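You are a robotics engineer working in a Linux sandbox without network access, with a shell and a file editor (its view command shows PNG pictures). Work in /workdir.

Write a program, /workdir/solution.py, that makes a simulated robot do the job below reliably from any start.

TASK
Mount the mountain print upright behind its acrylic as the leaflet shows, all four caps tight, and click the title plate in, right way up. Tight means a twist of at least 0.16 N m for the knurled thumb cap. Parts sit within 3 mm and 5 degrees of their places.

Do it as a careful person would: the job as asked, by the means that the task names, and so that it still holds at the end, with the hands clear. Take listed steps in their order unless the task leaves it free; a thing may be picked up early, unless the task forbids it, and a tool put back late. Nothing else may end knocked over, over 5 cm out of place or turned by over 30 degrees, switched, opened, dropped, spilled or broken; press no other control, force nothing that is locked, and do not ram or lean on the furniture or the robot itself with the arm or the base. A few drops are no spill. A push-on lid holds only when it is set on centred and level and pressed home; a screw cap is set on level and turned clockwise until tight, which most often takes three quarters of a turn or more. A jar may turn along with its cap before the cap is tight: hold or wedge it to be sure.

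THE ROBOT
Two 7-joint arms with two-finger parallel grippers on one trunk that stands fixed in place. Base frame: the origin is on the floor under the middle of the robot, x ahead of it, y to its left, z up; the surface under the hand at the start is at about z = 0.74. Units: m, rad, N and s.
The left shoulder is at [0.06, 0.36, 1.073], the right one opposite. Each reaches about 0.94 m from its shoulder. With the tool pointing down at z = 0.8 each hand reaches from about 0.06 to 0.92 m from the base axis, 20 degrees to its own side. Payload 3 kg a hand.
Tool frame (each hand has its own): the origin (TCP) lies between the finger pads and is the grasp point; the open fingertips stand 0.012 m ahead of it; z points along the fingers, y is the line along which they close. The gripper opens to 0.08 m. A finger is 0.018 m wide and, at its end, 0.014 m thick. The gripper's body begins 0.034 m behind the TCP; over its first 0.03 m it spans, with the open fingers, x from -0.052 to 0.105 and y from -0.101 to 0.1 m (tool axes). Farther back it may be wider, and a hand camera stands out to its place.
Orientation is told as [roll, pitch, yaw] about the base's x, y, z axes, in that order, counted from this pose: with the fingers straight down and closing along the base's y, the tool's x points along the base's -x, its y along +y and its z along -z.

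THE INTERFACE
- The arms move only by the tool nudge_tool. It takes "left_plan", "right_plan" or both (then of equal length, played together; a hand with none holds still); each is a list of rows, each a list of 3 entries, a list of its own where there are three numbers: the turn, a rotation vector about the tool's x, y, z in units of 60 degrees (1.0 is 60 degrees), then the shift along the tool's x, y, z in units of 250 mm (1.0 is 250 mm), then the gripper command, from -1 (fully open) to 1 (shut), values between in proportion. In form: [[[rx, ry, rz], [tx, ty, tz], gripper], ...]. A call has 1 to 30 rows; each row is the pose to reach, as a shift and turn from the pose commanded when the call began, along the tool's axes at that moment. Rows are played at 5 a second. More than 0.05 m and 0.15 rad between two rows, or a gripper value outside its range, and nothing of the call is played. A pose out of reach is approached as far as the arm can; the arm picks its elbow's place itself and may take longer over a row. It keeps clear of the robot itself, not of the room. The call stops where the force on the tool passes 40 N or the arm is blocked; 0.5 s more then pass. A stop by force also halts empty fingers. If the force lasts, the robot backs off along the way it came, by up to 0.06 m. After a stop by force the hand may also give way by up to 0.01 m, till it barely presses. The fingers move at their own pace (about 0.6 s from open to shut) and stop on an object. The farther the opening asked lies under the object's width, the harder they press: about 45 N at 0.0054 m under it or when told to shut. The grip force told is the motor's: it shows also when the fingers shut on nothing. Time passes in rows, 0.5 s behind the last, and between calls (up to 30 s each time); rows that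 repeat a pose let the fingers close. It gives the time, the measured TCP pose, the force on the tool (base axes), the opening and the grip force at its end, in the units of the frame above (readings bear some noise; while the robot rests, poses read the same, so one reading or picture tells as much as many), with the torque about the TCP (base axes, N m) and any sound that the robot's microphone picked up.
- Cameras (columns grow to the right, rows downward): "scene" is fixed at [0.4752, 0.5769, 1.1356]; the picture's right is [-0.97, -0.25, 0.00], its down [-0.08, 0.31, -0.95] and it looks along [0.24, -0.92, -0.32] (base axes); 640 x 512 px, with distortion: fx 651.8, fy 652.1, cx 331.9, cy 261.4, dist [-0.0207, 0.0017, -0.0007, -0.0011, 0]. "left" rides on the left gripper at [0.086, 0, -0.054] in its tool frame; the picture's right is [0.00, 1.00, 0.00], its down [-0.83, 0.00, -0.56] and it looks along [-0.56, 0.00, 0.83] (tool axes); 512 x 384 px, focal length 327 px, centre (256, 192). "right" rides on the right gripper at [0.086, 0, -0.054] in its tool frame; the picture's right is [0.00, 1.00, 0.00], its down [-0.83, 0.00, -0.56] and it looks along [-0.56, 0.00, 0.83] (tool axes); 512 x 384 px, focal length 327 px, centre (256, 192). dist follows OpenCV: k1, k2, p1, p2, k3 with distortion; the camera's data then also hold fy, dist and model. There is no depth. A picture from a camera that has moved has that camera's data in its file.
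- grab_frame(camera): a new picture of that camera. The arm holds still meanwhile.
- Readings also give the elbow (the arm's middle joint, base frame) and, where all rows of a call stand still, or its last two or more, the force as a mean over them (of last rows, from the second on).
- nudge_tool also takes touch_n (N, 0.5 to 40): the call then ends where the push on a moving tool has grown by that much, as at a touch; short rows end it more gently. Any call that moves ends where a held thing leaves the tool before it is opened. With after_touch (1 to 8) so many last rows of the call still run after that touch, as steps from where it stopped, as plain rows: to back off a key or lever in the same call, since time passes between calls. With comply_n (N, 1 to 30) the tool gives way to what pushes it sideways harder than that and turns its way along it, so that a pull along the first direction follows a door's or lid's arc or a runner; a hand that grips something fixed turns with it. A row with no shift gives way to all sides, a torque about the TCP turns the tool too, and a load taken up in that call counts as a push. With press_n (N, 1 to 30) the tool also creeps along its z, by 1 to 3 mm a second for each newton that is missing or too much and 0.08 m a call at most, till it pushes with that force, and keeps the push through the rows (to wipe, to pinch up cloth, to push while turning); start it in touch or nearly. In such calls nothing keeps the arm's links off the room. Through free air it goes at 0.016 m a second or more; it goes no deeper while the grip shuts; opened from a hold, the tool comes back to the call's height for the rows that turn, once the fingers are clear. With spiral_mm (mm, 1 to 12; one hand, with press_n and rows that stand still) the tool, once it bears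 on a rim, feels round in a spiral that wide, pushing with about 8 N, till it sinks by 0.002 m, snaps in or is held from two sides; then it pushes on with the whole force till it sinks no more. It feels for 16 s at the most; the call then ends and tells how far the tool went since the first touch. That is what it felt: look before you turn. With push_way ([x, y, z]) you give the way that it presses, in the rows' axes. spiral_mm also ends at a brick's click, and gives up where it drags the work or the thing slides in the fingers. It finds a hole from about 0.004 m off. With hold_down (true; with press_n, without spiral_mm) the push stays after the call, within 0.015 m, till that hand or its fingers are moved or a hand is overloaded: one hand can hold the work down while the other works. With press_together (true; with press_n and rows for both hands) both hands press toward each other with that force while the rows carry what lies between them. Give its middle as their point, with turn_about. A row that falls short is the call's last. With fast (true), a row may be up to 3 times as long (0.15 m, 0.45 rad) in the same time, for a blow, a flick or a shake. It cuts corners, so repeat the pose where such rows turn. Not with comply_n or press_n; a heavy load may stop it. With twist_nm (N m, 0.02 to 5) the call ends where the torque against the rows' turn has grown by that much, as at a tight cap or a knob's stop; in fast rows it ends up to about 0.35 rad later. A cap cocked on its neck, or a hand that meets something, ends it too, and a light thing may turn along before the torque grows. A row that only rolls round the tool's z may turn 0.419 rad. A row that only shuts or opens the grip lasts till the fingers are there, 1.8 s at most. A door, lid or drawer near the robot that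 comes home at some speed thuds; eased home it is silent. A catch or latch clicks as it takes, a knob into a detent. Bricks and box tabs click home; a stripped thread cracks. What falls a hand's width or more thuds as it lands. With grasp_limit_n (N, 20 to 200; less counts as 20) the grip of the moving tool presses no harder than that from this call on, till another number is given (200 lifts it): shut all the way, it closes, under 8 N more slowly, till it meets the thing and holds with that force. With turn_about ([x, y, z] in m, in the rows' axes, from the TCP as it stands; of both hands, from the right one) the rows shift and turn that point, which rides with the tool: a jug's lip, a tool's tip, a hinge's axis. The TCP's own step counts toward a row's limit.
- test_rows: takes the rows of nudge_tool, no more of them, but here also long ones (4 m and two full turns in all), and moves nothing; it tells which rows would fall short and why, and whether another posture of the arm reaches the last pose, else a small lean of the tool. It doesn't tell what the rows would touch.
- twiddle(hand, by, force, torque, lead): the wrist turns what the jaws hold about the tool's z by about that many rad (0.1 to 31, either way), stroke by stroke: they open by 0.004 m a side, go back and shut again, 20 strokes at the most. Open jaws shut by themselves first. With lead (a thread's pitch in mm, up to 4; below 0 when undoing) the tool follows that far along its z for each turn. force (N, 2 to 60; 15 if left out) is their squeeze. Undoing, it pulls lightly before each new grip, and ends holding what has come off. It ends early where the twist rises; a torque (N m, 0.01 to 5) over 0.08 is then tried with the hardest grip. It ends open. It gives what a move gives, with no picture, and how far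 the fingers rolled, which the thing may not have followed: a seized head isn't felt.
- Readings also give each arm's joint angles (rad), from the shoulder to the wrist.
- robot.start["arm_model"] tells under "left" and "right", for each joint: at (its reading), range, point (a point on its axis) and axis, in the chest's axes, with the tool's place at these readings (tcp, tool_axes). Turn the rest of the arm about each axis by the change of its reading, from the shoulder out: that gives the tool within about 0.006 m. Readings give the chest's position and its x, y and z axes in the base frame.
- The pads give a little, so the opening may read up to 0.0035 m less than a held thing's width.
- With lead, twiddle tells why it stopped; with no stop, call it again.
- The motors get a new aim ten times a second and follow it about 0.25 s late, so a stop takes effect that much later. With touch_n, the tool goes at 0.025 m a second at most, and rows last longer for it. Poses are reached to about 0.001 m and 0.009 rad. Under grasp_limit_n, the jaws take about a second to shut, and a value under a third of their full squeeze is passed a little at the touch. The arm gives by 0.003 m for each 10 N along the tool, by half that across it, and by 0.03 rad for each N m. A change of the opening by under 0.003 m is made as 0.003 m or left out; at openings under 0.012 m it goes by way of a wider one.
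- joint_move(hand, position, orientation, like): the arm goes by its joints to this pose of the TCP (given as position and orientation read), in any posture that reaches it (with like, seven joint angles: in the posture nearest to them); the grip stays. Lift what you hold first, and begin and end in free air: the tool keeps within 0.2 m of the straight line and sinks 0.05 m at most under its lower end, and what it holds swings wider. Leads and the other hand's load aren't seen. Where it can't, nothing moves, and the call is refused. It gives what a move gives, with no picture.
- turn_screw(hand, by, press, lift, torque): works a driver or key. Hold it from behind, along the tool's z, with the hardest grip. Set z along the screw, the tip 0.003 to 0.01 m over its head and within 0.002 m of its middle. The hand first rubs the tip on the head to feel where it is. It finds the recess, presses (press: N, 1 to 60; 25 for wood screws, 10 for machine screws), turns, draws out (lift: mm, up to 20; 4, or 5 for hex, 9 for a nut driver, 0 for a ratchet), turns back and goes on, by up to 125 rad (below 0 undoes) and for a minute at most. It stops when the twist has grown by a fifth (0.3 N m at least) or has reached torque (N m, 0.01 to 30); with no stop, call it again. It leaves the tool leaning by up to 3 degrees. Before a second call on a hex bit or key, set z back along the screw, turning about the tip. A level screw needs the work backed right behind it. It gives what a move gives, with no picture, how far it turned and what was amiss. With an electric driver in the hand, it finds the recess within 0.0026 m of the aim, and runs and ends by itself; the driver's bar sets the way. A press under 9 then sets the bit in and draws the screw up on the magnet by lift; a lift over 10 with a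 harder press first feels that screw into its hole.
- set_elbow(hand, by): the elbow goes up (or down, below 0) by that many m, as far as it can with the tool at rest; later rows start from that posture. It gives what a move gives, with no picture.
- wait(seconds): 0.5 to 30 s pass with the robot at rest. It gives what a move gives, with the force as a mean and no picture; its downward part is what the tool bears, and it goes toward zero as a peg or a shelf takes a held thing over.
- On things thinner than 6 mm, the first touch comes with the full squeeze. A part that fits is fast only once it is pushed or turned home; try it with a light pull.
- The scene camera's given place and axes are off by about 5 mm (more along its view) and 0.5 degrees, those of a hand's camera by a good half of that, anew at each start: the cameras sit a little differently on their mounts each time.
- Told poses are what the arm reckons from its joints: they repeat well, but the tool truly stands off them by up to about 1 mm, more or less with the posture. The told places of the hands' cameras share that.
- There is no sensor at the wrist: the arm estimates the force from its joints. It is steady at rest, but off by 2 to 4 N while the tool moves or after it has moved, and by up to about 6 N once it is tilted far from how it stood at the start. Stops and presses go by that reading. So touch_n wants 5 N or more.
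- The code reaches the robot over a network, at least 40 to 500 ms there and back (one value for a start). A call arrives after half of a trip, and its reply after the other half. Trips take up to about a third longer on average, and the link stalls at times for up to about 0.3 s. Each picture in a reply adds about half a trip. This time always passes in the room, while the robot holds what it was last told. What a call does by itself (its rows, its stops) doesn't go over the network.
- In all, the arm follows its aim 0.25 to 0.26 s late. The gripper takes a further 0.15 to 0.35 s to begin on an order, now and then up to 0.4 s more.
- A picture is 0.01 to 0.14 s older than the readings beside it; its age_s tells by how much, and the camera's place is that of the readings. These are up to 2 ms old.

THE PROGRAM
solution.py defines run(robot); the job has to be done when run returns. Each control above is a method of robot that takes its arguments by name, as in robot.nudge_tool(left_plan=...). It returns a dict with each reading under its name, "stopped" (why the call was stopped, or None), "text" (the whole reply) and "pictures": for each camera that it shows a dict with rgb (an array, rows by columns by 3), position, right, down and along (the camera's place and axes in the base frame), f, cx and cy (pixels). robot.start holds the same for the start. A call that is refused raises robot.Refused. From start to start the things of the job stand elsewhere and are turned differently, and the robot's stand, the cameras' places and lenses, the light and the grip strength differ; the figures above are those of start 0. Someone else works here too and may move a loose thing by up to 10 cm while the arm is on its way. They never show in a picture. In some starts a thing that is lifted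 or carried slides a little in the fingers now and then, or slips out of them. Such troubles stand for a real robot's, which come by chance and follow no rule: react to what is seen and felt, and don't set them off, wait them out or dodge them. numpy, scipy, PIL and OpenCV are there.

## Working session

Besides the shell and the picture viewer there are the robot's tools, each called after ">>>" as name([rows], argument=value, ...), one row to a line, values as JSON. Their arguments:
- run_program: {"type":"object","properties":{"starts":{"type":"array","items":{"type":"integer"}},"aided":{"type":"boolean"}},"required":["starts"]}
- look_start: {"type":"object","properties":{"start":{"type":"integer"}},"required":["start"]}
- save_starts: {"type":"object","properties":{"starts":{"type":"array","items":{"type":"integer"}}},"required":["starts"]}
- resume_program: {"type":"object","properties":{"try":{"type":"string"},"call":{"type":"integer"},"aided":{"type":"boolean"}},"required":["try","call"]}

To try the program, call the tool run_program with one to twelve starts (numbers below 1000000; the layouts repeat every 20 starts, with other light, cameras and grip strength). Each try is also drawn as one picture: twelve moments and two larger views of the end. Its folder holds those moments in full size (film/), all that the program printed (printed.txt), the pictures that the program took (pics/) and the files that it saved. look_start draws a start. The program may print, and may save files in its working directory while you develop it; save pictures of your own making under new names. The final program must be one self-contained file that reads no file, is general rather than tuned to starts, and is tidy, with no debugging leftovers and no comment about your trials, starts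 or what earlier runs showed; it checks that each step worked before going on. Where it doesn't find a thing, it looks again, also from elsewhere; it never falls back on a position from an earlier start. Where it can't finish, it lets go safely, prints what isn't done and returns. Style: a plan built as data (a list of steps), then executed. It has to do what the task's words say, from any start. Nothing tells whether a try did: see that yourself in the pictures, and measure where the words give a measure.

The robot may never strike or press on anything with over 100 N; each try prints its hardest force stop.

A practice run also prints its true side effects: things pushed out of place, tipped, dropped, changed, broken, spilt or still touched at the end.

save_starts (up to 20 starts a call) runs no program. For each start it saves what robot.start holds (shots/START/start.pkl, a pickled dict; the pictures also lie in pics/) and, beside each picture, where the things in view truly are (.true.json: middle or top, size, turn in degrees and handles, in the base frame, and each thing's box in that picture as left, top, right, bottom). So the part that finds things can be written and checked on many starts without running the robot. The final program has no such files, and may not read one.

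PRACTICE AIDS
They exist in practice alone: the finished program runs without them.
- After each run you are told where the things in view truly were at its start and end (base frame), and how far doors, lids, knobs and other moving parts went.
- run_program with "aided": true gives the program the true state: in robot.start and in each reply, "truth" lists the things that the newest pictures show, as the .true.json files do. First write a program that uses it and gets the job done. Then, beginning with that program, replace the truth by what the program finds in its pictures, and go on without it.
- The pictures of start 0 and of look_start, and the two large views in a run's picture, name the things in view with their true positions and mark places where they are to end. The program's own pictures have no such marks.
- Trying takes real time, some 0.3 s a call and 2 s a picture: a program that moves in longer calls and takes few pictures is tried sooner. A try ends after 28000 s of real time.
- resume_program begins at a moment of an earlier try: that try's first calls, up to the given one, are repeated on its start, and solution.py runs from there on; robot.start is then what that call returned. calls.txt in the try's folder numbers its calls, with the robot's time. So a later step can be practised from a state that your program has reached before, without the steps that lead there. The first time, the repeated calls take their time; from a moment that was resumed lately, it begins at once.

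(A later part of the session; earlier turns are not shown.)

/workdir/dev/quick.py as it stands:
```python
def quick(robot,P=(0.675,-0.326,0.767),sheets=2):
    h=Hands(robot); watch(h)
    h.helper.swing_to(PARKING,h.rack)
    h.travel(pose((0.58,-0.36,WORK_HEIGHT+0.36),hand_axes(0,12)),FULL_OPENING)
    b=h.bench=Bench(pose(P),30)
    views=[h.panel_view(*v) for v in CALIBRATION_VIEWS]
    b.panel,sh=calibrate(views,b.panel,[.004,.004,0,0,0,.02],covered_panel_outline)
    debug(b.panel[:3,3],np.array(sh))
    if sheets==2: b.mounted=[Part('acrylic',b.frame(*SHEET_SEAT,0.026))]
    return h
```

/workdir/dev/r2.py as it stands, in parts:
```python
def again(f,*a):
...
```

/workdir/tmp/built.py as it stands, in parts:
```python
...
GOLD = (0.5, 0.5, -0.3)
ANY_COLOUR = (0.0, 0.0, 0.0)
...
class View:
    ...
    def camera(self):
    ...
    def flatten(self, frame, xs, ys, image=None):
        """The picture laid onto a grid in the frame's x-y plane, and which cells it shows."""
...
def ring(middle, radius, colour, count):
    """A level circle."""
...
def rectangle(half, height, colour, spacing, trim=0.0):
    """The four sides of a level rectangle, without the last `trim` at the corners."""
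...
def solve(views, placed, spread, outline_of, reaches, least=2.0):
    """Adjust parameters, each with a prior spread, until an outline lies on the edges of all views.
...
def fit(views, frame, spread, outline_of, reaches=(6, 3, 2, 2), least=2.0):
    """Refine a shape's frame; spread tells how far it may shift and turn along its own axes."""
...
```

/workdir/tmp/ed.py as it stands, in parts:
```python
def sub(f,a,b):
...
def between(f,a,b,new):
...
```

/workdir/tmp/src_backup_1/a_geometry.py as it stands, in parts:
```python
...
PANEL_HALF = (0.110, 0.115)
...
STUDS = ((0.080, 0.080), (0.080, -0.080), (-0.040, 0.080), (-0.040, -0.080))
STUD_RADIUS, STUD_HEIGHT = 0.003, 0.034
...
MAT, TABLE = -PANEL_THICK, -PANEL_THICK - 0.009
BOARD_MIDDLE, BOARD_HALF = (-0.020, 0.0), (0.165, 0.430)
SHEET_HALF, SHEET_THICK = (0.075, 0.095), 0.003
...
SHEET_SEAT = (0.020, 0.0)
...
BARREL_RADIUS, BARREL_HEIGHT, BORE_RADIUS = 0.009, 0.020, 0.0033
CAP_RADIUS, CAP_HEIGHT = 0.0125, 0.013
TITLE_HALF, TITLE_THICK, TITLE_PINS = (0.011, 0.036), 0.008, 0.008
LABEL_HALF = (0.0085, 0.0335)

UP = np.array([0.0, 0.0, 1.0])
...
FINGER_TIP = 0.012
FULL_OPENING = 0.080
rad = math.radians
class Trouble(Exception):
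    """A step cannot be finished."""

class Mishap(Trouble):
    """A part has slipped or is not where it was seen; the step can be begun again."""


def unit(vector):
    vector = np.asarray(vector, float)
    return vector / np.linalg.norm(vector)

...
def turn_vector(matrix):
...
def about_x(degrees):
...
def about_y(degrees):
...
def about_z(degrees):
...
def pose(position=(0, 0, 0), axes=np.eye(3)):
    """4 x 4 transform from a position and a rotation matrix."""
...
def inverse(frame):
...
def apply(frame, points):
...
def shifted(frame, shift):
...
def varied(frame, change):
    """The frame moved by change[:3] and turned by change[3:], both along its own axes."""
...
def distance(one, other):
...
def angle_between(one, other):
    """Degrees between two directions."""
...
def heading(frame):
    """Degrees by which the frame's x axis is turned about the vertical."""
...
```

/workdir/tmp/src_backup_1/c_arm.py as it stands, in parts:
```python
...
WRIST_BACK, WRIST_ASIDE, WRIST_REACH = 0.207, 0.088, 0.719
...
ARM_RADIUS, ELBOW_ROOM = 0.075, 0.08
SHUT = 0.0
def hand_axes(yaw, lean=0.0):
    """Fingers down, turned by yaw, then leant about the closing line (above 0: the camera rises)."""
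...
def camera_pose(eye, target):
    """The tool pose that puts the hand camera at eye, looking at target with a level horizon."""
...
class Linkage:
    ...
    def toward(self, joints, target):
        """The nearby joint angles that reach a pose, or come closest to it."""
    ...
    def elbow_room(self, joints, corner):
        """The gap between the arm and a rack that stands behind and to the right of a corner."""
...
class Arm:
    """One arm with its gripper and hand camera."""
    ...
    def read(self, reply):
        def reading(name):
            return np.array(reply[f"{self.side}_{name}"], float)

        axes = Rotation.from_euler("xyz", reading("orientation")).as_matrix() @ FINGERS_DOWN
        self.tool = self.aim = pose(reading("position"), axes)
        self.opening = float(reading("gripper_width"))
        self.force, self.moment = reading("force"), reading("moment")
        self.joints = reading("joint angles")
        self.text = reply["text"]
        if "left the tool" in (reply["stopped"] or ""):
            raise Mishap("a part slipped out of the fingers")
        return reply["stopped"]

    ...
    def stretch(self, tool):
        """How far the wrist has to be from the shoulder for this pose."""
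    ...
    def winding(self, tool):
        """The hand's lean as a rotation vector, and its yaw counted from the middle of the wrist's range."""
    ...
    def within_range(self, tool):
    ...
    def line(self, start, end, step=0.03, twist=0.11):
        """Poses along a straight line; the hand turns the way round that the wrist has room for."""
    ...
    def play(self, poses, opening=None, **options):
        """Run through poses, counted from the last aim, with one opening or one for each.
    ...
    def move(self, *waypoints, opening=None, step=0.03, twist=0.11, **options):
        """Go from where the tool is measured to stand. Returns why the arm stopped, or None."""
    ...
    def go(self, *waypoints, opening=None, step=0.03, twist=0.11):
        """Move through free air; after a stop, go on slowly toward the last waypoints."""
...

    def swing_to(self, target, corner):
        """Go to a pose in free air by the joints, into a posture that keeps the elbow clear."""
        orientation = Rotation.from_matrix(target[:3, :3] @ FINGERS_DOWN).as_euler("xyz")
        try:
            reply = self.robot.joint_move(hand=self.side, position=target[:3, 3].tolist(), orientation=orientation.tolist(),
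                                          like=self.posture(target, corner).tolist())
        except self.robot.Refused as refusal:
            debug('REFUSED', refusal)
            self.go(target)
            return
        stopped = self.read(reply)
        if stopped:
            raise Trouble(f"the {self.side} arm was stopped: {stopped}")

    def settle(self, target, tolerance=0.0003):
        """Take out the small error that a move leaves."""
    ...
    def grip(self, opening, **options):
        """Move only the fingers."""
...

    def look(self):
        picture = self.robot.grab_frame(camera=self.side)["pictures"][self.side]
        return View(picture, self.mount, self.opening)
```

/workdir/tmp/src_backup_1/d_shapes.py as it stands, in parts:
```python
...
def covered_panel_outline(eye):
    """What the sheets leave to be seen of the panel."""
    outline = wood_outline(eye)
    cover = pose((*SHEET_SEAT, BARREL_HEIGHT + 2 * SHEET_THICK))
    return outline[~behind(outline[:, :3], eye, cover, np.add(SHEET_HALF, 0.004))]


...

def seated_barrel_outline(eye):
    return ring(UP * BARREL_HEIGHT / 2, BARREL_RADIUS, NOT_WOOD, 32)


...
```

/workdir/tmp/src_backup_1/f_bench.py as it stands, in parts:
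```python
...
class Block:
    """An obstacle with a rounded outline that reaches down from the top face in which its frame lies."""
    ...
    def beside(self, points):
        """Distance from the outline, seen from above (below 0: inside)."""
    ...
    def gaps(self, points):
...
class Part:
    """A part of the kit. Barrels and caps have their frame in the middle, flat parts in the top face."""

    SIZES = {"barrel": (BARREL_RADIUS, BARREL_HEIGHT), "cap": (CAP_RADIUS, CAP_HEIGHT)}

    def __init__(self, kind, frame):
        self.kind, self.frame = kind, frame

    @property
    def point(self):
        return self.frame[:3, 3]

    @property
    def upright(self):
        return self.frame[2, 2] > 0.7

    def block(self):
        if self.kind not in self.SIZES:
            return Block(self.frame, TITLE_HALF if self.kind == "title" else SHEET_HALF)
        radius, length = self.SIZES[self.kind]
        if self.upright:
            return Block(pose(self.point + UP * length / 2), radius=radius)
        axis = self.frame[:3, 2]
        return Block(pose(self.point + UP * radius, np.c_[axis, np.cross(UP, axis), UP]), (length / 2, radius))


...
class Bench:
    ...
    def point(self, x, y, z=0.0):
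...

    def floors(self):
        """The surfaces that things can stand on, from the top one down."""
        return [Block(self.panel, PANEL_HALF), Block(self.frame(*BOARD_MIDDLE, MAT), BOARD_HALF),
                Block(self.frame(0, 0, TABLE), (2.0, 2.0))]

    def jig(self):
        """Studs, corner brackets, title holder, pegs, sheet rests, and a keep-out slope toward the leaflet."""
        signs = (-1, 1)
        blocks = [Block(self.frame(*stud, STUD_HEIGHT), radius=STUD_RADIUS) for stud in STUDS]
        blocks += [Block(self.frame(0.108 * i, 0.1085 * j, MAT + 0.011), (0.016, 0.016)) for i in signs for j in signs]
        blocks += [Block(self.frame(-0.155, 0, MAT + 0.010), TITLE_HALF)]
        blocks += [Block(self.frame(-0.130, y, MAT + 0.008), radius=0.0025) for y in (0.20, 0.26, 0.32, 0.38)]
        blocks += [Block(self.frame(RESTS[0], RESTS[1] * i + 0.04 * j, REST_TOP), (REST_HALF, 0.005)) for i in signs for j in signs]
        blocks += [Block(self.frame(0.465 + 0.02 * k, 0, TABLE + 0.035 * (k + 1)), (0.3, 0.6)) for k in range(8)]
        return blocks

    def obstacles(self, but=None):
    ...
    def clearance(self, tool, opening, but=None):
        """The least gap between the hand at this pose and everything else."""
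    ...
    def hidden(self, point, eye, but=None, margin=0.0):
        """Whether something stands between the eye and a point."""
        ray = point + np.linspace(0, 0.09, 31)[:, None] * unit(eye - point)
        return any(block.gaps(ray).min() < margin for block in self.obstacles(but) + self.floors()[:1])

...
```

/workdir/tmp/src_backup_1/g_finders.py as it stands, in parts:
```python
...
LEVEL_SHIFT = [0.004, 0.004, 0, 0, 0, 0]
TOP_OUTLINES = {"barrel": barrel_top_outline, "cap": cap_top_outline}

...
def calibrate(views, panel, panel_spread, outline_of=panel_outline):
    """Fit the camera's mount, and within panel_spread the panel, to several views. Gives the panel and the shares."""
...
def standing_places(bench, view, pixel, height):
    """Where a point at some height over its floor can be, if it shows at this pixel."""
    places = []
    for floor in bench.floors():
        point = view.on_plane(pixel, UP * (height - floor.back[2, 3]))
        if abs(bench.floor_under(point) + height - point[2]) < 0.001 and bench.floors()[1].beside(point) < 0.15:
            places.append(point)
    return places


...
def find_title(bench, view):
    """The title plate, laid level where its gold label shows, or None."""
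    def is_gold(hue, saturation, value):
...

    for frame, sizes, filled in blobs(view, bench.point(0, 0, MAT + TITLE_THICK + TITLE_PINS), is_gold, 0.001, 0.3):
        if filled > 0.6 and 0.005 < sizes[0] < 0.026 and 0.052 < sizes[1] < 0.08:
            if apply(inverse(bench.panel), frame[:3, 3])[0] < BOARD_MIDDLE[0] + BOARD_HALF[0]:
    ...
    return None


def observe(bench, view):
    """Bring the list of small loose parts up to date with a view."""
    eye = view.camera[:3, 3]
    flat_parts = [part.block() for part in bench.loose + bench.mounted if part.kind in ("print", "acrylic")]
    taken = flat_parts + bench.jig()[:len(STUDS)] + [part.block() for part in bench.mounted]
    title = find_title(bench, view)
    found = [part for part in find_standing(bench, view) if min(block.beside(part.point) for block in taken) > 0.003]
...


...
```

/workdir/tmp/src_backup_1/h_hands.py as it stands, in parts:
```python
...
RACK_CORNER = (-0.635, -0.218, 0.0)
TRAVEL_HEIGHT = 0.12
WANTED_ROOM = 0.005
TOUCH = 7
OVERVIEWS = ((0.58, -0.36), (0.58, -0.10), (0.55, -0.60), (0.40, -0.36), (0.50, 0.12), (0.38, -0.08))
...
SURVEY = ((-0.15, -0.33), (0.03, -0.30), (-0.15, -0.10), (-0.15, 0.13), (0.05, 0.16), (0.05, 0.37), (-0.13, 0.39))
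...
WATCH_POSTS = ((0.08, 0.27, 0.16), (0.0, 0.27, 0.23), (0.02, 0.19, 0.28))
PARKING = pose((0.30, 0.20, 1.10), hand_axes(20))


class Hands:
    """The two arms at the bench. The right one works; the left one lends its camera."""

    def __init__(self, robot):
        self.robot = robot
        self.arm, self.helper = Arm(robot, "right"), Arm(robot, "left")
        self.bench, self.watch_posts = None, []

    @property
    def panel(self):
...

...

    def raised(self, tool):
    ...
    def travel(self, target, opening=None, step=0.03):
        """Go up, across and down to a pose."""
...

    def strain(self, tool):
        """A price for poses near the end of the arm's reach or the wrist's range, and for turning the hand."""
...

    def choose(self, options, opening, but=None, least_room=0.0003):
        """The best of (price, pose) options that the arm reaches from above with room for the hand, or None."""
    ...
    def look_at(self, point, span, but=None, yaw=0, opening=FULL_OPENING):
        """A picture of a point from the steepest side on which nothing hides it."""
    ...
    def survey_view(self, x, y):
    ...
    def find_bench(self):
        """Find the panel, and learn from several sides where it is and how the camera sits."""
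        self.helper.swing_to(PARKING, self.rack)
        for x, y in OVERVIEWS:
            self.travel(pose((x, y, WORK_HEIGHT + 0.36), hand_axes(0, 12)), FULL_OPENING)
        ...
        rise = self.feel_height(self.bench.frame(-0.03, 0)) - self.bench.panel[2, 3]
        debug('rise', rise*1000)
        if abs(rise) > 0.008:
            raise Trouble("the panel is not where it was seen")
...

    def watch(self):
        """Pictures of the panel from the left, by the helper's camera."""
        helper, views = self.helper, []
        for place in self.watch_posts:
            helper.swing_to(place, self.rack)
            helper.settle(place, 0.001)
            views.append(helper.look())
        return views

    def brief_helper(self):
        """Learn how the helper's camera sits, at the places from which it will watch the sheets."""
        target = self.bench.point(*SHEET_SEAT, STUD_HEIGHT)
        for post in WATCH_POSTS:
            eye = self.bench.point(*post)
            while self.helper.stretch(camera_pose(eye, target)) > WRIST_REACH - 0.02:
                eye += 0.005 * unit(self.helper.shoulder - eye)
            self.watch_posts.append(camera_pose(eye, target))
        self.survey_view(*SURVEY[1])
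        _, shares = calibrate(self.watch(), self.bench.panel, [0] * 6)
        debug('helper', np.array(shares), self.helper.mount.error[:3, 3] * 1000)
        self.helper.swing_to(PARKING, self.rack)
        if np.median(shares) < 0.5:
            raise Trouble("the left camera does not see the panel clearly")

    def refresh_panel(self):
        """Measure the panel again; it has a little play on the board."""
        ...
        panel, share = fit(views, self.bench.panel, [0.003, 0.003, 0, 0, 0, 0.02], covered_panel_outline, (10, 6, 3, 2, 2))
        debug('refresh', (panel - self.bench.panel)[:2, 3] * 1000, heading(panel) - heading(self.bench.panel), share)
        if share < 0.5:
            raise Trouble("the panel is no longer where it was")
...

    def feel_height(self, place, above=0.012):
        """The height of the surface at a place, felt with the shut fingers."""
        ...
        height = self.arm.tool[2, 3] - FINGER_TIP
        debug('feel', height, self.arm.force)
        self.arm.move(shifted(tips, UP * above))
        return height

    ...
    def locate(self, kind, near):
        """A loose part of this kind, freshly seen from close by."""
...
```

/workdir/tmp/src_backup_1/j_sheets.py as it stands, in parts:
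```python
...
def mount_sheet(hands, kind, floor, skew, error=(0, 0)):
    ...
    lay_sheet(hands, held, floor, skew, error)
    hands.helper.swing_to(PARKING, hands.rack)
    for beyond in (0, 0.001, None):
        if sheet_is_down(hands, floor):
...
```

```bash
cd /workdir && export PYTHONPATH=$PYTHONPATH:tmp && python - <<'EOF'
from ed import *
# ---- geometry
sub('a_geometry.py','''class Mishap(Trouble):
    """A part has slipped or is not where it was seen; the step can be begun again."""
''','''class Mishap(Trouble):
    """A part has slipped or is not where it was seen; the step can be begun again."""


class NoRoom(Trouble):
    """The hand cannot get at a place."""
''')
sub('a_geometry.py','''LABEL_HALF = (0.0085, 0.0335)
''','''TITLE_SEAT = (-0.085, 0.0)
LABEL_HALF = (0.0085, 0.0335)
STACK_TOP = BARREL_HEIGHT + 2 * SHEET_THICK
SHEETS = ("print", "acrylic")
''')
sub('d_shapes.py','BARREL_HEIGHT + 2 * SHEET_THICK','STACK_TOP')
sub('d_shapes.py','''def seated_barrel_outline(eye):''','''def held_cap_outline(eye):
    return ring(UP * CAP_HEIGHT / 2, CAP_RADIUS, ANY_COLOUR, 32)


def label_outline(eye):
    return rectangle(LABEL_HALF, 0, GOLD, 0.002, trim=0.002)


def seated_barrel_outline(eye):''')
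# ---- arm
sub('c_arm.py','''    def look(self):''','''    def twiddle(self, angle, pitch):
        """Roll the held part about the tool's z, stroke by stroke, following a thread. Returns why that ended, or None."""
        stopped = self.read(self.robot.twiddle(hand=self.side, by=angle, force=15, lead=math.copysign(1000 * pitch, angle)))
        self.asked = self.opening
        return stopped

    def holds(self, width):
        return -0.0045 < self.opening - width < 0.002

    def look(self):''')
sub('c_arm.py','''            raise Mishap("a part slipped out of the fingers")''','''            raise Mishap("a part slipped out of the fingers")''')
# ---- bench
between('f_bench.py','    def floors(self):','    def jig(self):','''    @property
    def plinth(self):
        return Block(self.panel, PANEL_HALF)

    @property
    def board(self):
        return Block(self.frame(*BOARD_MIDDLE, MAT), BOARD_HALF)

    def floors(self):
        """The surfaces that things can stand on, from the top one down."""
        return [self.plinth, self.board, Block(self.frame(0, 0, TABLE), (2.0, 2.0))]

    def sheets(self):
        return [part for part in self.loose + self.mounted if part.kind in SHEETS]

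''')
sub('f_bench.py','self.obstacles(but) + self.floors()[:1])','self.obstacles(but) + [self.plinth])')
sub('g_finders.py','bench.floors()[1].beside(point)','bench.board.beside(point)')
sub('g_finders.py','''    flat_parts = [part.block() for part in bench.loose + bench.mounted if part.kind in ("print", "acrylic")]
    taken = flat_parts + bench.jig()[:len(STUDS)] + [part.block() for part in bench.mounted]
''','''    taken = bench.jig()[:len(STUDS)] + [part.block() for part in bench.sheets() + bench.mounted]
''')
sub('g_finders.py','''part.kind in ("print", "acrylic")''','part.kind in SHEETS')
sub('g_finders.py','0.052 < sizes[1] < 0.08:','0.052 < sizes[1] < 0.09:')
sub('g_finders.py','''def observe(bench, view):''','''def fit_title(bench, views):
    """The title plate's frame from close views on several sides, with x toward the top of its lettering, or None."""
    sightings = [(view, part.frame) for view in views for part in [find_title(bench, view)] if part]
    if len(sightings) < 2:
        return None
    rays = [unit(frame[:3, 3] - view.camera[:3, 3]) for view, frame in sightings]
    across = [np.eye(3) - np.outer(ray, ray) + 1e-3 * np.eye(3) for ray in rays]
    middle = np.linalg.solve(sum(across), sum(matrix @ frame[:3, 3] for matrix, (_, frame) in zip(across, sightings)))
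    guesses = [pose(middle, sightings[0][1][:3, :3] @ about_y(roll) @ about_x(pitch)) for roll in (0, -35, 35) for pitch in (0, -10, 10)]
    fits = [fit(views, guess, [0.004] * 3 + [0.15, 0.3, 0.1], label_outline, (10, 6, 4, 3, 2, 2)) for guess in guesses]
    frame, share = max(fits, key=lambda found: found[1])
    turned = frame @ pose(axes=about_z(180))
    lead = sum(lettering_match(view, frame) - lettering_match(view, turned) for view in views) / len(views)
    debug('title', share, lead, [round(lettering_match(v, frame if lead > 0 else turned), 2) for v in views])
    if share < 0.7 or abs(lead) < 0.1:
        return None
    return frame if lead > 0 else turned


def lettering_match(view, frame):
    """How well the ink on the label agrees with its words, read in this frame."""
    flat, _ = view.flatten(frame, 0.001875 - 0.00025 * np.arange(16), 0.029875 - 0.00025 * np.arange(240), view.rgb)
    ink = -flat[..., :2].reshape(2, 8, 60, 4, 2).mean(axis=(1, 3, 4))
    expected = np.array([[float(digit) for digit in row] for row in LETTERING])
    detail = [(rows - cv2.blur(rows, (9, 1)))[:, 2:-2].ravel() for rows in (ink.astype(float), expected)]
    return float(np.corrcoef(*detail)[0, 1])


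def observe(bench, view):''')
sub('g_finders.py','''TOP_OUTLINES =''','''# Ink in the upper and the lower half of "HIGH PASS AT DAWN", millimetre by millimetre.
LETTERING = ("046574655444566610486556347637730046567621575536659897469741",
             "147575766576676610584478766855752458767401575767977884245841")
TOP_OUTLINES =''')
# ---- hands
sub('h_hands.py','''TRAVEL_HEIGHT = 0.12
''','''TRAVEL_HEIGHT, CARRY_HEIGHT = 0.12, 0.07
''')
sub('h_hands.py','''PARKING = pose((0.30, 0.20, 1.10), hand_axes(20))
''','''PARKING = {"left": pose((0.30, 0.20, 1.10), hand_axes(20)), "right": pose((0.50, -0.45, 1.05), hand_axes(0))}
''')
between('h_hands.py','class Hands:','    @property\n    def panel','''class Hands:
    """The two arms at the bench. The right one works; the left one lends its camera and fetches what only it can reach."""

    def __init__(self, robot):
        self.right, self.left = Arm(robot, "right"), Arm(robot, "left")
        self.arm, self.load = self.right, None
        self.bench, self.watch_posts = None, []

''')
sub('h_hands.py','''    def strain(self, tool):''','''    def carry(self, target):
        """Take a held part to a pose, low and around the loose sheets, so that a slip would do little harm."""
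        arm, bench = self.arm, self.bench
        start, end = (shifted(tool, UP * max(0.0, self.panel[2, 3] + CARRY_HEIGHT - tool[2, 3])) for tool in (arm.tool, target))
        (x, y, z), (_, last_y, _) = apply(inverse(self.panel), [start[:3, 3], end[:3, 3]])
        lane, gate = -PANEL_HALF[0], math.copysign(min(abs(y), PANEL_HALF[1] + 0.03), y)
        routes = [[start] + [pose(bench.point(*corner, z), start[:3, :3]) for corner in corners] + [end]
                  for corners in ([], [(x, gate)], [(lane, y), (lane, gate)], [(lane, y), (lane, last_y)])]
        sheets = [part.block() for part in bench.loose if part.kind in SHEETS]

        def price(route):
            legs = [np.linspace(a[:3, 3], b[:3, 3], 20) for a, b in zip(route, route[1:])]
            over = [np.mean([min([1.0] + [sheet.beside(point) for sheet in sheets]) < 0.015 for point in leg]) for leg in legs]
            return sum(np.linalg.norm(leg[-1] - leg[0]) * (1 + 20 * share) for leg, share in zip(legs, over))

        route = min(routes, key=price) + [target]
        if arm.follows(route, self.rack) and min(bench.clearance(tool, arm.opening) for tool in arm.route(route[:-1])[1:]) > -0.001:
            arm.go(*route, step=0.02)
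        else:
            debug('HIGH CARRY')
            self.travel(target, step=0.02)

    def park(self, arm):
        if distance(arm.tool, self.raised(arm.tool)) > 0.005:
            arm.go(self.raised(arm.tool))
        if distance(arm.tool, PARKING[arm.side]) > 0.02:
            arm.swing_to(PARKING[arm.side], self.rack)

    def work_with(self, arm):
        """Make one arm the working one, with the other out of its way."""
        self.park(self.left if arm is self.right else self.right)
        self.arm = arm

    def strain(self, tool):''')
sub('h_hands.py','''        self.helper.swing_to(PARKING, self.rack)
        for x, y in OVERVIEWS:''','''        for x, y in OVERVIEWS:''')
between('h_hands.py','    def watch(self):','    def refresh_panel','''    def watch(self):
        """Pictures of the panel from the left hand's camera."""
        views = []
        for place in self.watch_posts:
            self.left.swing_to(place, self.rack)
            self.left.settle(place, 0.001)
            views.append(self.left.look())
        return views

    def brief_left(self):
        """Learn how the left camera sits, at the places from which it will watch the sheets."""
        target = self.bench.point(*SHEET_SEAT, STUD_HEIGHT)
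        self.watch_posts = []
        for post in WATCH_POSTS:
            eye = self.bench.point(*post)
            while self.left.stretch(camera_pose(eye, target)) > WRIST_REACH - 0.02:
                eye += 0.005 * unit(self.left.shoulder - eye)
            self.watch_posts.append(camera_pose(eye, target))
        self.survey_view(*SURVEY[1])
        _, shares = calibrate(self.watch(), self.bench.panel, [0] * 6)
        debug('left', np.array(shares))
        if np.median(shares) < 0.5:
            raise Mishap("the left camera does not see the panel clearly")

''')
sub('h_hands.py',"        debug('rise', rise*1000)\n","")
sub('h_hands.py',"        debug('feel', height, self.arm.force)\n","")
sub('h_hands.py',"        debug('refresh', (panel - self.bench.panel)[:2, 3] * 1000, heading(panel) - heading(self.bench.panel), share)\n","        debug('refresh', (panel - self.bench.panel)[:2, 3] * 1000, round(heading(panel) - heading(self.bench.panel), 2), round(share, 2))\n")
sub('c_arm.py','''    def swing_to(self, target, corner):''','''    def follows(self, waypoints, corner):
        """Whether the arm can go through waypoints as it stands, without swinging its elbow first."""
        joints, least = self.joints, min(ELBOW_ROOM / 2, self.linkage.elbow_room(self.joints, corner) - 0.005)
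        for tool in self.route(waypoints):
            joints = self.linkage.toward(joints, tool)
            if self.linkage.spare(joints) < 0.05 or self.linkage.elbow_room(joints, corner) < least:
                return False
        return True

    def swing_to(self, target, corner):''')
EOF
git init -q . 2>/dev/null; mv src/i_barrels.py tmp/i_barrels_old.py; mv src/j_sheets.py src/k_sheets.py
cat > src/i_parts.py <<'EOF'
# ---------------------------------------------------------------------------
# Taking small parts and putting them down
# ---------------------------------------------------------------------------
HOVER = 0.035
TITLE_BITE = 0.0065


class Load:
    """A part between the pads: its frame in the tool's, and its width along the closing line."""

    def __init__(self, kind, frame, width):
        self.kind, self.frame, self.width = kind, frame, width


def pad_depth(lean):
    """How far the lowest corner of a leaning pad is under the TCP."""
    return FINGER_TIP * math.cos(rad(lean)) + 0.009 * abs(math.sin(rad(lean)))


def upright_grasps(part, leans):
    """Ways to take a standing barrel or cap by its wall."""
    length = Part.SIZES[part.kind][1]
    options = []
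    for yaw in range(-180, 180, 15):
        for lean in leans:
            height = max(length - 0.003, pad_depth(lean) + 0.003) - length / 2
            for aside in (0, -0.003, 0.003) if part.kind == "barrel" else (0,):
                back = (height - length / 4) * math.tan(rad(lean))
                place = part.point + UP * height + about_z(yaw) @ [aside + back, 0, 0]
                options.append((abs(lean) / 15 + abs(aside) / 0.004, pose(place, hand_axes(yaw, lean))))
    return options


def lying_grasps(part):
    """Ways to take a lying barrel across its wall; those that allow standing it up come first."""
    pad = np.array([(x, 0, z) for x in np.linspace(-0.009, 0.009, 19) for z in np.linspace(-0.006, FINGER_TIP, 19)])
    options = []
    for yaw in math.degrees(math.atan2(part.frame[1, 2], part.frame[0, 2])) + np.array([0, 180]):
        for lean in (-24, -20, -10, 0, 10, 20, 30, 40, 45):
            axes = hand_axes(yaw, lean)
            points = pad @ axes.T
            touching = points[np.abs(points[:, 2] - points[:, 2].min() - (BARREL_RADIUS - 0.0025)) < 0.001]
            price = 0 if lean < -15 else 0.5 if lean > 35 else 5 + abs(lean) / 30
            options.append((price, pose(part.point - touching.mean(axis=0), axes)))
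    return options


def title_grasps(part, yaws):
    """Ways to take the title plate: by its ends with yaws of 0 and 180, by its long sides with 90 and -90."""
    options = []
    for yaw in yaws:
        for lean in (0, -10, 10, -20, 20, -35, 35):
            height = pad_depth(lean) - TITLE_BITE
            place = UP * height + about_z(yaw) @ [(height + TITLE_BITE / 2) * math.tan(rad(lean)), 0, 0]
            options.append((abs(lean) / 10, part.frame @ pose(place, hand_axes(yaw, lean))))
    return options


def sight(view, part):
    """Where a part is, by a picture from just above it."""
    if part.kind == "title":
        frame, share = fit([view], part.frame, [0.002, 0.002, 0, 0, 0, 0.03], label_outline, (8, 4, 3, 2))
    elif part.upright:
        frame, share = fit([view], part.frame, LEVEL_SHIFT, TOP_OUTLINES[part.kind], (8, 4, 3, 2))
    else:
        frame, share = fit([view], part.frame, [0, 0.002, 0.002, 0.02, 0, 0], barrel_outline, (8, 4, 3, 2), 1.2)
    debug('   sight', (frame - part.frame)[:3, 3] * 1000, round(share, 2))
    if share < (0.55 if part.upright else 0.25):
        raise Mishap(f"the {part.kind} is not where it was seen")
    return frame


def way_out(bench, part):
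    """A small step away from whatever stands right beside a part."""
    steps = [np.zeros(3)] + list(ring(np.zeros(3), 0.006, ANY_COLOUR, 8)[:, :3])
    blocks = bench.obstacles(part)
    top = part.point + UP * BARREL_HEIGHT / 2
    return max(steps, key=lambda step: min([0.016] + [block.gaps(top + step) for block in blocks]))


def choose_grasp(hands, part, options, width):
    """A grasp and the opening to approach it with."""
    for spare in (0.016, 0.008):
        opening = min(width + spare, FULL_OPENING)
        grasp = hands.choose(options, opening, part)
        if grasp is not None:
            return grasp, opening
    raise NoRoom(f"there is no room to grasp a {part.kind}")


def take(hands, part, options, width):
    """Grasp a loose part and lift it."""
    arm, bench = hands.arm, hands.bench
    grasp, opening = choose_grasp(hands, part, options, width)
    hover = shifted(grasp, UP * HOVER)
    hands.travel(hover, opening)
    arm.settle(hover, 0.001)
    frame = sight(arm.look(), part)
    grasp, part.frame = frame @ inverse(part.frame) @ grasp, frame
    if arm.move(shifted(grasp, UP * (HOVER - 0.005)), grasp, step=0.006, touch_n=TOUCH + 3):
        raise Mishap(f"the fingers met something on the way to the {part.kind}")
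    arm.settle(grasp)
    arm.grip(SHUT, grasp_limit_n=200)
    if not arm.holds(width):
        raise Mishap(f"the fingers did not close properly on the {part.kind}")
    hands.load = Load(part.kind, inverse(arm.tool) @ frame, width)
    hands.load.frame[1, 3] = 0
    bench.loose.remove(part)
    arm.move(shifted(hover, way_out(bench, part) * (part.kind != "title")), step=0.008)
    check_load(hands)


def check_load(hands):
    if not hands.arm.holds(hands.load.width):
        raise Mishap(f"the {hands.load.kind} slipped out of the fingers")


def measure_load(hands, view):
    """See how the part sits between the pads, in case it has slid."""
    load = hands.load
    check_load(hands)
    outline_of = {"barrel": barrel_outline, "cap": held_cap_outline, "title": label_outline}[load.kind]
    expected = view.tool @ load.frame
    along_pads = pose(expected[:3, 3], view.tool[:3, :3])
    to_camera, offset = inverse(view.camera), inverse(along_pads) @ expected
    best = 0.0
    for slide in (0.0, 0.003, 0.006):
        start = varied(along_pads, [0, 0, slide, 0, 0, 0])
        change, shares = solve([view], lambda values, _: to_camera @ varied(start, values) @ offset,
                               [0.001, 0.0005, 0.002, 0, 0.08, 0], outline_of, (12, 8, 5, 3, 2, 2))
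        if shares[0] > best + 0.05:
            best, seen = shares[0], varied(start, change) @ offset
    if best < 0.5:
        debug('   in hand unseen', best)
        raise Mishap(f"the {load.kind} does not sit properly in the fingers")
    debug('   in hand', (inverse(view.tool) @ seen - load.frame)[:3, 3] * 1000, round(angle_between(seen[:3, 2], expected[:3, 2]), 1), round(best, 2))
    if distance(seen, expected) > 0.0018 or angle_between(seen[:3, 2], expected[:3, 2]) > (1.5 if load.kind == "title" else 4):
        debug('   SLID')
        load.frame = inverse(view.tool) @ seen
        load.frame[1, 3] = 0


def let_go(hands, rise=HOVER):
    arm = hands.arm
    opening, hands.load = min(arm.opening + 0.013, FULL_OPENING), None
    arm.grip(opening)
    arm.move(shifted(arm.tool, UP * rise), step=0.012)


def placings(target, held, yaws=range(-180, 180, 15)):
    """Poses that bring a held part to the target frame, turned about the vertical."""
    return [(0.0, shifted(pose(axes=about_z(yaw)) @ pose(axes=target[:3, :3]) @ inverse(held), target[:3, 3])) for yaw in yaws]


def lean_price(tool):
    """Steep hands are the easiest on the wrist, and forward ones bring it near its straight pose."""
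    return angle_between(tool[:3, 2], -UP) / 40 + 2 * max(0.0, tool[0, 2])


def stances(load):
    """Ways to leave a held part on a spot, as (price, pose of the tool relative to the spot)."""
    if load.kind == "title":
        return placings(pose(UP * (TITLE_THICK + TITLE_PINS + 0.0005)), load.frame, (0, 180))
    radius, length = Part.SIZES[load.kind]
    axis = load.frame[:3, 2] * (1 if load.frame[2, 2] < 0 else -1)
    held = pose(load.frame[:3, 3], np.c_[np.cross([0, 1, 0], axis), [0, 1, 0], axis])
    options = []
    for price, tilt in ((0, 0), (1, 12), (1, -12), (2, 24), (2, -24), (9, 90), (9, -90)):
        rise = length / 2 * math.cos(rad(tilt)) + radius * abs(math.sin(rad(tilt))) + 0.001
        options += [(price + lean_price(tool), tool) for _, tool in placings(pose(UP * rise, about_y(tilt)), held, range(-180, 180, 30))]
    return options


def put_down(hands):
    """Set the held part on a free spot of the mat, upright if the hand has room for that."""
    arm, bench, load = hands.arm, hands.bench, hands.load
    spots = [bench.point(x, y, MAT) for x in np.arange(-0.15, -0.05, 0.02) for y in np.arange(-0.37, 0.40, 0.03)]
    blocks = bench.obstacles() + [bench.plinth]
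    wanted = 0.065 if load.kind == "title" else 0.05
    prices = [np.linalg.norm((spot - arm.tool[:3, 3])[:2]) / 0.2 - 80 * min([wanted] + [block.beside(spot) for block in blocks])
              for spot in spots]
    options = [(price + prices[index], shifted(tool, spots[index])) for index in np.argsort(prices)[:10] for price, tool in stances(load)]
    tool = hands.choose(options, min(load.width + 0.012, FULL_OPENING), least_room=0.002)
    if tool is None:
        raise NoRoom(f"there is no room to put a {load.kind} down")
    hands.carry(shifted(tool, UP * 0.02))
    arm.move(tool, step=0.005, touch_n=TOUCH)
    bench.loose.append(Part(load.kind, pose((arm.tool @ load.frame)[:3, 3])))
    let_go(hands)


def recover(hands):
    """Get the working hand empty and clear again, and look for what it has lost."""
    arm, load = hands.arm, hands.load
    if load and arm.holds(load.width):
        arm.move(shifted(arm.tool, UP * 0.02), step=0.005)
        put_down(hands)
        return
    place = arm.tool[:3, 3]
    let_go(hands)
    if load:
        view = hands.look_at(np.append(place[:2], hands.panel[2, 3]), 0.25)
        if view is not None:
            observe(hands.bench, view)


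EOF
cat > src/j_studs.py <<'EOF'
# ---------------------------------------------------------------------------
# Barrels and caps on the studs
# ---------------------------------------------------------------------------
THREAD_PITCH, THREAD_LENGTH = 0.001, 0.004
TIGHTENING_TWIST, TIGHTENING_GRIP = 0.28, 34
BARREL_LEANS = (0, -10, 10, -20, 20, 30, 40)


def onto_stud(hands, stud, bottom, slack):
    """Lower the held barrel or cap on a stud, until its bottom is within slack of a height over the panel."""
    arm, bench, load = hands.arm, hands.bench, hands.load
    target = bench.frame(*stud, bottom + Part.SIZES[load.kind][1] / 2)
    clear = UP * (STUD_HEIGHT - bottom)
    tool = hands.choose(placings(target, load.frame), load.width + 0.012, least_room=-0.004)
    if tool is None:
        raise NoRoom("a stud is out of reach")
    target = tool @ load.frame
    hands.carry(shifted(tool, clear + UP * 0.016))
    arm.settle(shifted(tool, clear + UP * 0.013))
    view = arm.look()
    measure_load(hands, view)
    if load.kind == "barrel":
        foot, share = fit([view], bench.frame(*stud), LEVEL_SHIFT, stud_outline, (10, 6, 3, 2, 2))
        debug('   stud', (foot[:3, 3] - bench.point(*stud))[:2] * 1000, round(share, 2))
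        target = shifted(target, (foot[:3, 3] - bench.point(*stud)) * (share > 0.5))
    tool = target @ inverse(load.frame)
    arm.move(shifted(tool, clear + UP * 0.003), twist=0.05)
    arm.settle(shifted(tool, clear + UP * 0.003), 0.0002)
    arm.move(tool, step=0.0025, touch_n=TOUCH + 3)
    debug('   down', (arm.tool - tool)[:3, 3] * 1000)
    if arm.tool[2, 3] - tool[2, 3] > slack:
        arm.play([arm.aim] * 3, press_n=8, spiral_mm=3, push_way=(arm.tool[:3, :3].T @ -UP).tolist())
        arm.move(shifted(arm.tool, UP * (tool[2, 3] - arm.tool[2, 3])), step=0.0025, touch_n=TOUCH + 3)
        debug('   SPIRAL', (arm.tool - tool)[:3, 3] * 1000)
    check_load(hands)
    if arm.tool[2, 3] - tool[2, 3] > slack:
        arm.move(shifted(arm.tool, clear + UP * 0.01), step=0.005)
        raise Mishap(f"the {load.kind} did not go onto its stud")


def barrel_is_on(hands, stud):
    """Whether a barrel is seen on this stud, down on the panel."""
    seat = hands.bench.frame(*stud, BARREL_HEIGHT / 2)
    view = hands.look_at(seat[:3, 3], 0.17)
    if view is None:
        raise NoRoom("a stud cannot be looked at")
    frame, share = fit([view], seat, [0.001, 0.001, 0.001, 0, 0, 0], seated_barrel_outline, (5, 3, 2))
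    debug('   seen', round(distance(frame, seat) * 1000, 1), round(share, 2))
    return share > 0.55 and distance(frame, seat) < 0.004


def take_barrel(hands, part):
    take(hands, part, upright_grasps(part, BARREL_LEANS) if part.upright else lying_grasps(part), 2 * BARREL_RADIUS)


def fetch_barrel(hands, near):
    """Get a barrel upright into the right hand. One that lies, or that only the left hand reaches, is first set down anew."""
    for _ in range(5):
        part = hands.locate("barrel", near)
        debug('barrel', apply(inverse(hands.panel), part.point), part.upright)
        try:
            take_barrel(hands, part)
        except NoRoom:
            debug('LEFT HAND')
            hands.work_with(hands.left)
            take_barrel(hands, part)
        if part.upright and hands.arm is hands.right:
            return
        put_down(hands)
        hands.work_with(hands.right)
    raise Mishap("a barrel could not be stood up")


def mount_barrel(hands, stud):
    bench = hands.bench
    if not barrel_is_on(hands, stud):
        fetch_barrel(hands, bench.point(*stud))
        onto_stud(hands, stud, 0.001, 0.005)
        let_go(hands)
        if not barrel_is_on(hands, stud):
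            raise Mishap("a barrel is not down on its stud")
    bench.mounted.append(Part("barrel", bench.frame(*stud, BARREL_HEIGHT / 2)))


def cap_gap(hands, stud):
    """How far a cap on this stud is felt to stand above the acrylic (well below 0: the stud is bare)."""
    seat = hands.bench.frame(*stud, STACK_TOP + CAP_HEIGHT)
    gap = hands.feel_height(seat, 0.016) - seat[2, 3]
    debug('   gap', round(gap * 1000, 1))
    return gap


def cap_resists(arm, grasp):
    """Whether a fresh firm grip meets the tightening twist within a few degrees."""
    opening = 2 * CAP_RADIUS + 0.011
    arm.go(grasp, opening=opening, twist=0.14)
    arm.grip(SHUT, grasp_limit_n=TIGHTENING_GRIP)
    if not arm.holds(2 * CAP_RADIUS):
        raise Mishap("the cap is no longer on its stud")
    start = arm.tool
    stopped = arm.play([varied(arm.aim, [0, 0, 0, 0, 0, 0.05 * k]) for k in range(1, 25)], twist_nm=TIGHTENING_TWIST)
    turned = angle_between(start[:3, 0], arm.tool[:3, 0])
    debug('   twist', bool(stopped), round(turned))
    arm.grip(opening)
    return bool(stopped) and turned < 15


def screw_down(hands, stud, gap):
    """Spin a cap down its thread and tighten it, until two fresh grips in a row find it tight."""
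    arm = hands.arm
    seated = Part("cap", hands.bench.frame(*stud, STACK_TOP + CAP_HEIGHT / 2))
    options = [(abs(arm.winding(tool)[1] - 35) / 60, tool) for _, tool in upright_grasps(seated, (0,))]
    grasp = hands.choose(options, 2 * CAP_RADIUS + 0.012, least_room=-0.004)
    if grasp is None:
        raise NoRoom("a cap is out of reach")
    if hands.load is None:
        hands.travel(shifted(grasp, UP * 0.025), 2 * CAP_RADIUS + 0.016)
        arm.move(shifted(grasp, UP * gap), step=0.004, touch_n=TOUCH + 3)
    hands.load = None
    for _ in range(10):
        before = arm.tool[2, 3]
        stopped = gap > 0.0005 and arm.twiddle(min(31.0, 2 * math.pi * gap / THREAD_PITCH + 4), THREAD_PITCH)
        gap -= before - arm.tool[2, 3]
        debug('   twiddle', stopped and stopped[:60], round(gap * 1000, 1), round((arm.tool[2, 3] - grasp[2, 3]) * 1000, 1))
        if stopped or gap <= 0.0005:
            if all(cap_resists(arm, shifted(grasp, UP * max(gap, 0.0))) for _ in range(2)):
                return
            gap = max(gap, 0.0006)
    raise Mishap("a cap did not get tight")


def unscrew(hands, stud, gap):
    """Take a cap that has jammed off its stud again."""
    arm = hands.arm
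    cap = Part("cap", hands.bench.frame(*stud, STACK_TOP + CAP_HEIGHT / 2 + gap))
    grasp, opening = choose_grasp(hands, cap, upright_grasps(cap, (0,)), 2 * CAP_RADIUS)
    hands.travel(shifted(grasp, UP * 0.025), opening)
    arm.move(grasp, step=0.004, touch_n=TOUCH + 3)
    arm.grip(SHUT, grasp_limit_n=200)
    arm.play([varied(arm.aim, [0, 0, 0, 0, 0, -0.05 * k]) for k in range(1, 13)])
    for _ in range(3):
        arm.twiddle(-18.0, THREAD_PITCH)
        if arm.holds(2 * CAP_RADIUS):
            arm.grip(SHUT)
            hands.load = Load("cap", inverse(grasp) @ cap.frame, 2 * CAP_RADIUS)
            return
    raise Trouble("a cap is stuck on its stud")


def mount_cap(hands, stud):
    bench = hands.bench
    hands.refresh_panel()
    gap = cap_gap(hands, stud)
    if gap < -0.0025:
        part = hands.locate("cap", bench.point(*stud))
        take(hands, part, upright_grasps(part, (0, 10, -10)), 2 * CAP_RADIUS)
        onto_stud(hands, stud, STACK_TOP + THREAD_LENGTH - 0.002, 0.0045)
        gap = THREAD_LENGTH
    screw_down(hands, stud, gap)
    let_go(hands)
    gap = cap_gap(hands, stud)
    if gap > 0.0015:
        unscrew(hands, stud, gap)
    if abs(gap) > 0.0015:
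        raise Mishap("a cap is not down on the acrylic")
    bench.mounted.append(Part("cap", bench.frame(*stud, STACK_TOP + CAP_HEIGHT / 2)))


EOF
cat > src/l_title.py <<'EOF'
# ---------------------------------------------------------------------------
# The title plate
# ---------------------------------------------------------------------------
CLICK_PUSH = 30


def locate_title(hands):
    """The loose title plate with its full pose, from close views across it."""
    bench = hands.bench
    part = hands.locate("title", bench.point(*TITLE_SEAT))
    views = []
    for turned in (0, 180, 90, -90):
        view = hands.look_at(part.point, 0.16, part, heading(part.frame) + turned)
        views += [view] if view is not None else []
        frame = fit_title(bench, views[-3:])
        if frame is not None:
            part.frame = frame
            debug('title at', apply(inverse(bench.panel), frame[:3, 3]), round(heading(frame)), round(angle_between(frame[:3, 2], UP)))
            return part
    raise Mishap("the title plate was not seen clearly")


def title_offset(bench, frame):
    """The title plate's height above its seat if its pins are over their holes the right way round, else None."""
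    offset = inverse(bench.frame(*TITLE_SEAT, TITLE_THICK)) @ frame
    in_line = np.linalg.norm(offset[:2, 3]) < 0.0025 and np.linalg.norm(turn_vector(offset[:3, :3])) < rad(6)
    return offset[2, 3] if in_line else None


def fetch_title(hands, part):
    """Take the title plate by its ends, which leaves the fingers room beside the sheets."""
    seat = hands.bench.frame(*TITLE_SEAT, TITLE_THICK + 0.002)

    def can_be_set_in(grasp):
        tool = seat @ inverse(part.frame) @ grasp
        return hands.arm.within_range(tool) and hands.bench.clearance(tool, FULL_OPENING, part) > 0.001

    try:
        take(hands, part, [option for option in title_grasps(part, (0, 180)) if can_be_set_in(option[1])], 2 * TITLE_HALF[1])
    except NoRoom:
        take(hands, part, title_grasps(part, (90, -90)), 2 * TITLE_HALF[0])
        raise Mishap("the title plate has to be set down where its ends are free") from None


def set_title_in(hands):
    """Lower the held plate's pins into their holes."""
    arm, load = hands.arm, hands.load
    target = hands.bench.frame(*TITLE_SEAT, TITLE_THICK + 0.002)
    hands.carry(shifted(target @ inverse(load.frame), UP * (TITLE_PINS + 0.012)))
    measure_load(hands, arm.look())
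    tool = target @ inverse(load.frame)
    arm.move(shifted(tool, UP * (TITLE_PINS + 0.001)), twist=0.05)
    arm.settle(shifted(tool, UP * (TITLE_PINS + 0.001)), 0.0002)
    arm.move(tool, step=0.002, touch_n=TOUCH + 3)
    debug('   down', (arm.tool - tool)[:3, 3] * 1000, arm.force)
    if arm.tool[2, 3] - tool[2, 3] > TITLE_PINS - 0.0035:
        arm.play([arm.aim] * 3, press_n=8, spiral_mm=3, push_way=(arm.tool[:3, :3].T @ -UP).tolist())
        debug('   SPIRAL', (arm.tool - tool)[:3, 3] * 1000)
    check_load(hands)
    if arm.tool[2, 3] - tool[2, 3] > TITLE_PINS - 0.0035:
        raise Mishap("the title plate's pins did not find their holes")
    let_go(hands)


def press_title(hands):
    """Push the plate home with the shut fingertips."""
    arm = hands.arm
    tips = pose(hands.bench.point(*TITLE_SEAT, TITLE_THICK + FINGER_TIP), hand_axes(heading(hands.panel)))
    hands.travel(shifted(tips, UP * 0.014), SHUT)
    arm.move(shifted(tips, -UP * 0.003), step=0.002, touch_n=TOUCH)
    debug('   touch', (arm.tool - tips)[2, 3] * 1000, 'click' in arm.text)
    arm.play([arm.aim] * 12, press_n=CLICK_PUSH)
    debug('   press', (arm.tool - tips)[2, 3] * 1000, arm.force, [line for line in arm.text.split('\n') if 'click' in line or 'sound' in line])
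    arm.move(shifted(tips, UP * 0.014), step=0.005)


def mount_title(hands):
    bench = hands.bench
    hands.refresh_panel()
    part = locate_title(hands)
    if title_offset(bench, part.frame) is None:
        fetch_title(hands, part)
        set_title_in(hands)
    else:
        bench.loose.remove(part)
    press_title(hands)
    seat = bench.frame(*TITLE_SEAT, TITLE_THICK)
    gap = hands.feel_height(seat) - seat[2, 3]
    bench.loose.append(Part("title", seat))
    offset = title_offset(bench, locate_title(hands).frame)
    debug('   title gap', gap * 1000, offset)
    if offset is None or abs(gap) > 0.0008:
        raise Mishap("the title plate is not home")


EOF
cat > src/m_plan.py <<'EOF'
# ---------------------------------------------------------------------------
# The plan
# ---------------------------------------------------------------------------
ATTEMPTS = 8
CORNERS = dict(zip(("top left", "top right", "bottom left", "bottom right"), STUDS))
PLAN = [
    ("find the panel", Hands.find_bench, ()),
    ("set up the left camera", Hands.brief_left, ()),
    ("find the parts", Hands.take_stock, ()),
    *[(f"put a barrel on the {corner} stud", mount_barrel, (stud,)) for corner, stud in CORNERS.items()],
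    ("lay the print on the barrels", mount_sheet, ("print", BARREL_HEIGHT, -25)),
    ("lay the acrylic on the print", mount_sheet, ("acrylic", BARREL_HEIGHT + SHEET_THICK, 25)),
    *[(f"screw a cap tight on the {corner} stud", mount_cap, (stud,)) for corner, stud in CORNERS.items()],
    ("click the title plate in", mount_title, ()),
]


def carry_out(hands, action, arguments):
    """Do one step. Each step checks its own result, and is begun again after a mishap."""
    mishap = None
    for _ in range(ATTEMPTS):
        try:
            if mishap:
                recover(hands)
            hands.work_with(hands.right)
            action(hands, *arguments)
            return
        except Mishap as error:
            debug('MISHAP', error)
            mishap = error
    raise mishap


def withdraw(hands):
    """Set down whatever is still held, and take both hands clear of the work."""
    try:
        if hands.load:
            recover(hands)
    except (Trouble, hands.arm.robot.Refused) as error:
        print(f"Could not set the part down: {error}.")
    for arm in (hands.arm, hands.left, hands.right):
        try:
            hands.park(arm)
        except (Trouble, arm.robot.Refused) as error:
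            print(f"Could not park the {arm.side} arm: {error}.")


def run(robot):
    hands = Hands(robot)
    watch(hands)
    for index, (name, action, arguments) in enumerate(PLAN):
        try:
            debug('##', name, hands.time)
            carry_out(hands, action, arguments)
        except (Trouble, robot.Refused) as error:
            print(f"Stopped, as {error}. Not done: {'; '.join(step[0] for step in PLAN[index:])}.")
            break
    else:
        print("The frame is assembled.")
    withdraw(hands)
    summary(hands)


EOF
python - <<'EOF'
from ed import *
sub('k_sheets.py','    hands.helper.swing_to(PARKING, hands.rack)\n','    hands.park(hands.left)\n')
EOF
cat > dev/dbg.py <<'EOF'
import sys, traceback
np.set_printoptions(precision=3,suppress=True,linewidth=200)
LOG=[]
def debug(*a):
    s=' '.join(str(np.round(x,4) if isinstance(x,(float,np.floating)) else x) for x in a)
    LOG.append(s); open('log.txt','a').write(s+'\n')
def truth(robot,name,cam='scene'):
    t=robot.grab_frame(camera=cam).get('truth',[])
    return [(x['centre'],x['yaw'],x['tilt']) for x in t if x['name'].startswith(name)]
SPY={'name':'mount','cam':'scene','on':False}
def spy(h,tag):
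    if SPY['on']: debug('  spy',tag,truth(h.arm.robot,SPY['name'],SPY['cam']),h.arm.force,h.arm.opening)
def watch(h):
    """log stops and the least elbow room"""
    h.least=[1,None]; h.time=0; h.calls=0
    for arm in (h.right,h.left):
        def read(r,arm=arm,orig=arm.read):
            h.time=r.get('time'); h.calls+=1
            st=r['stopped']
            if st and not any(k in st for k in ('as much as was asked','twist','torque','it sank')):
                debug('STOP',h.time,arm.side,st[:130],np.array(r[arm.side+'_position']),[f.name for f in traceback.extract_stack()[-6:-1]])
            for k in ('thud','crack','click'):
                if k in r['text']: debug('SOUND',k,h.time,[f.name for f in traceback.extract_stack()[-5:-1]])
            st=orig(r)
            if arm is h.right and h.bench:
                room=arm.linkage.elbow_room(arm.joints,h.rack)
                if room<h.least[0]: h.least=[round(room,3),arm.tool[:3,3].round(3)]
            return st
        arm.read=read
def summary(h):
    debug('time',h.time,'elbow',h.least)
    keys=('STOP','MISHAP','SPIRAL','SLID','LEFT','HIGH','REFUSED','SOUND thud','SOUND crack','SOUND click')
    print({k:n for k in keys for n in [sum(k in l for l in LOG)] if n})
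EOF
sed -i 's/h.helper.swing_to(PARKING,h.rack)/h.park(h.left)/' dev/quick.py
cat > dev/full.py <<'EOF'
EOF
cat > dev/t2.py <<'EOF'
def run(robot):
    h=quick(robot)
    h.bench.mounted+=[Part('cap',h.bench.frame(*s,0.0325)) for s in STUDS]
    try: carry_out(h,mount_title,())
    except Trouble as e: print(e)
    withdraw(h); print('\n'.join(LOG))
EOF
./mk.sh t2; python -c "import solution"; tail -1 runs/025_start7/calls.txt
```

```text
780 1639.6 s nudge_tool
```

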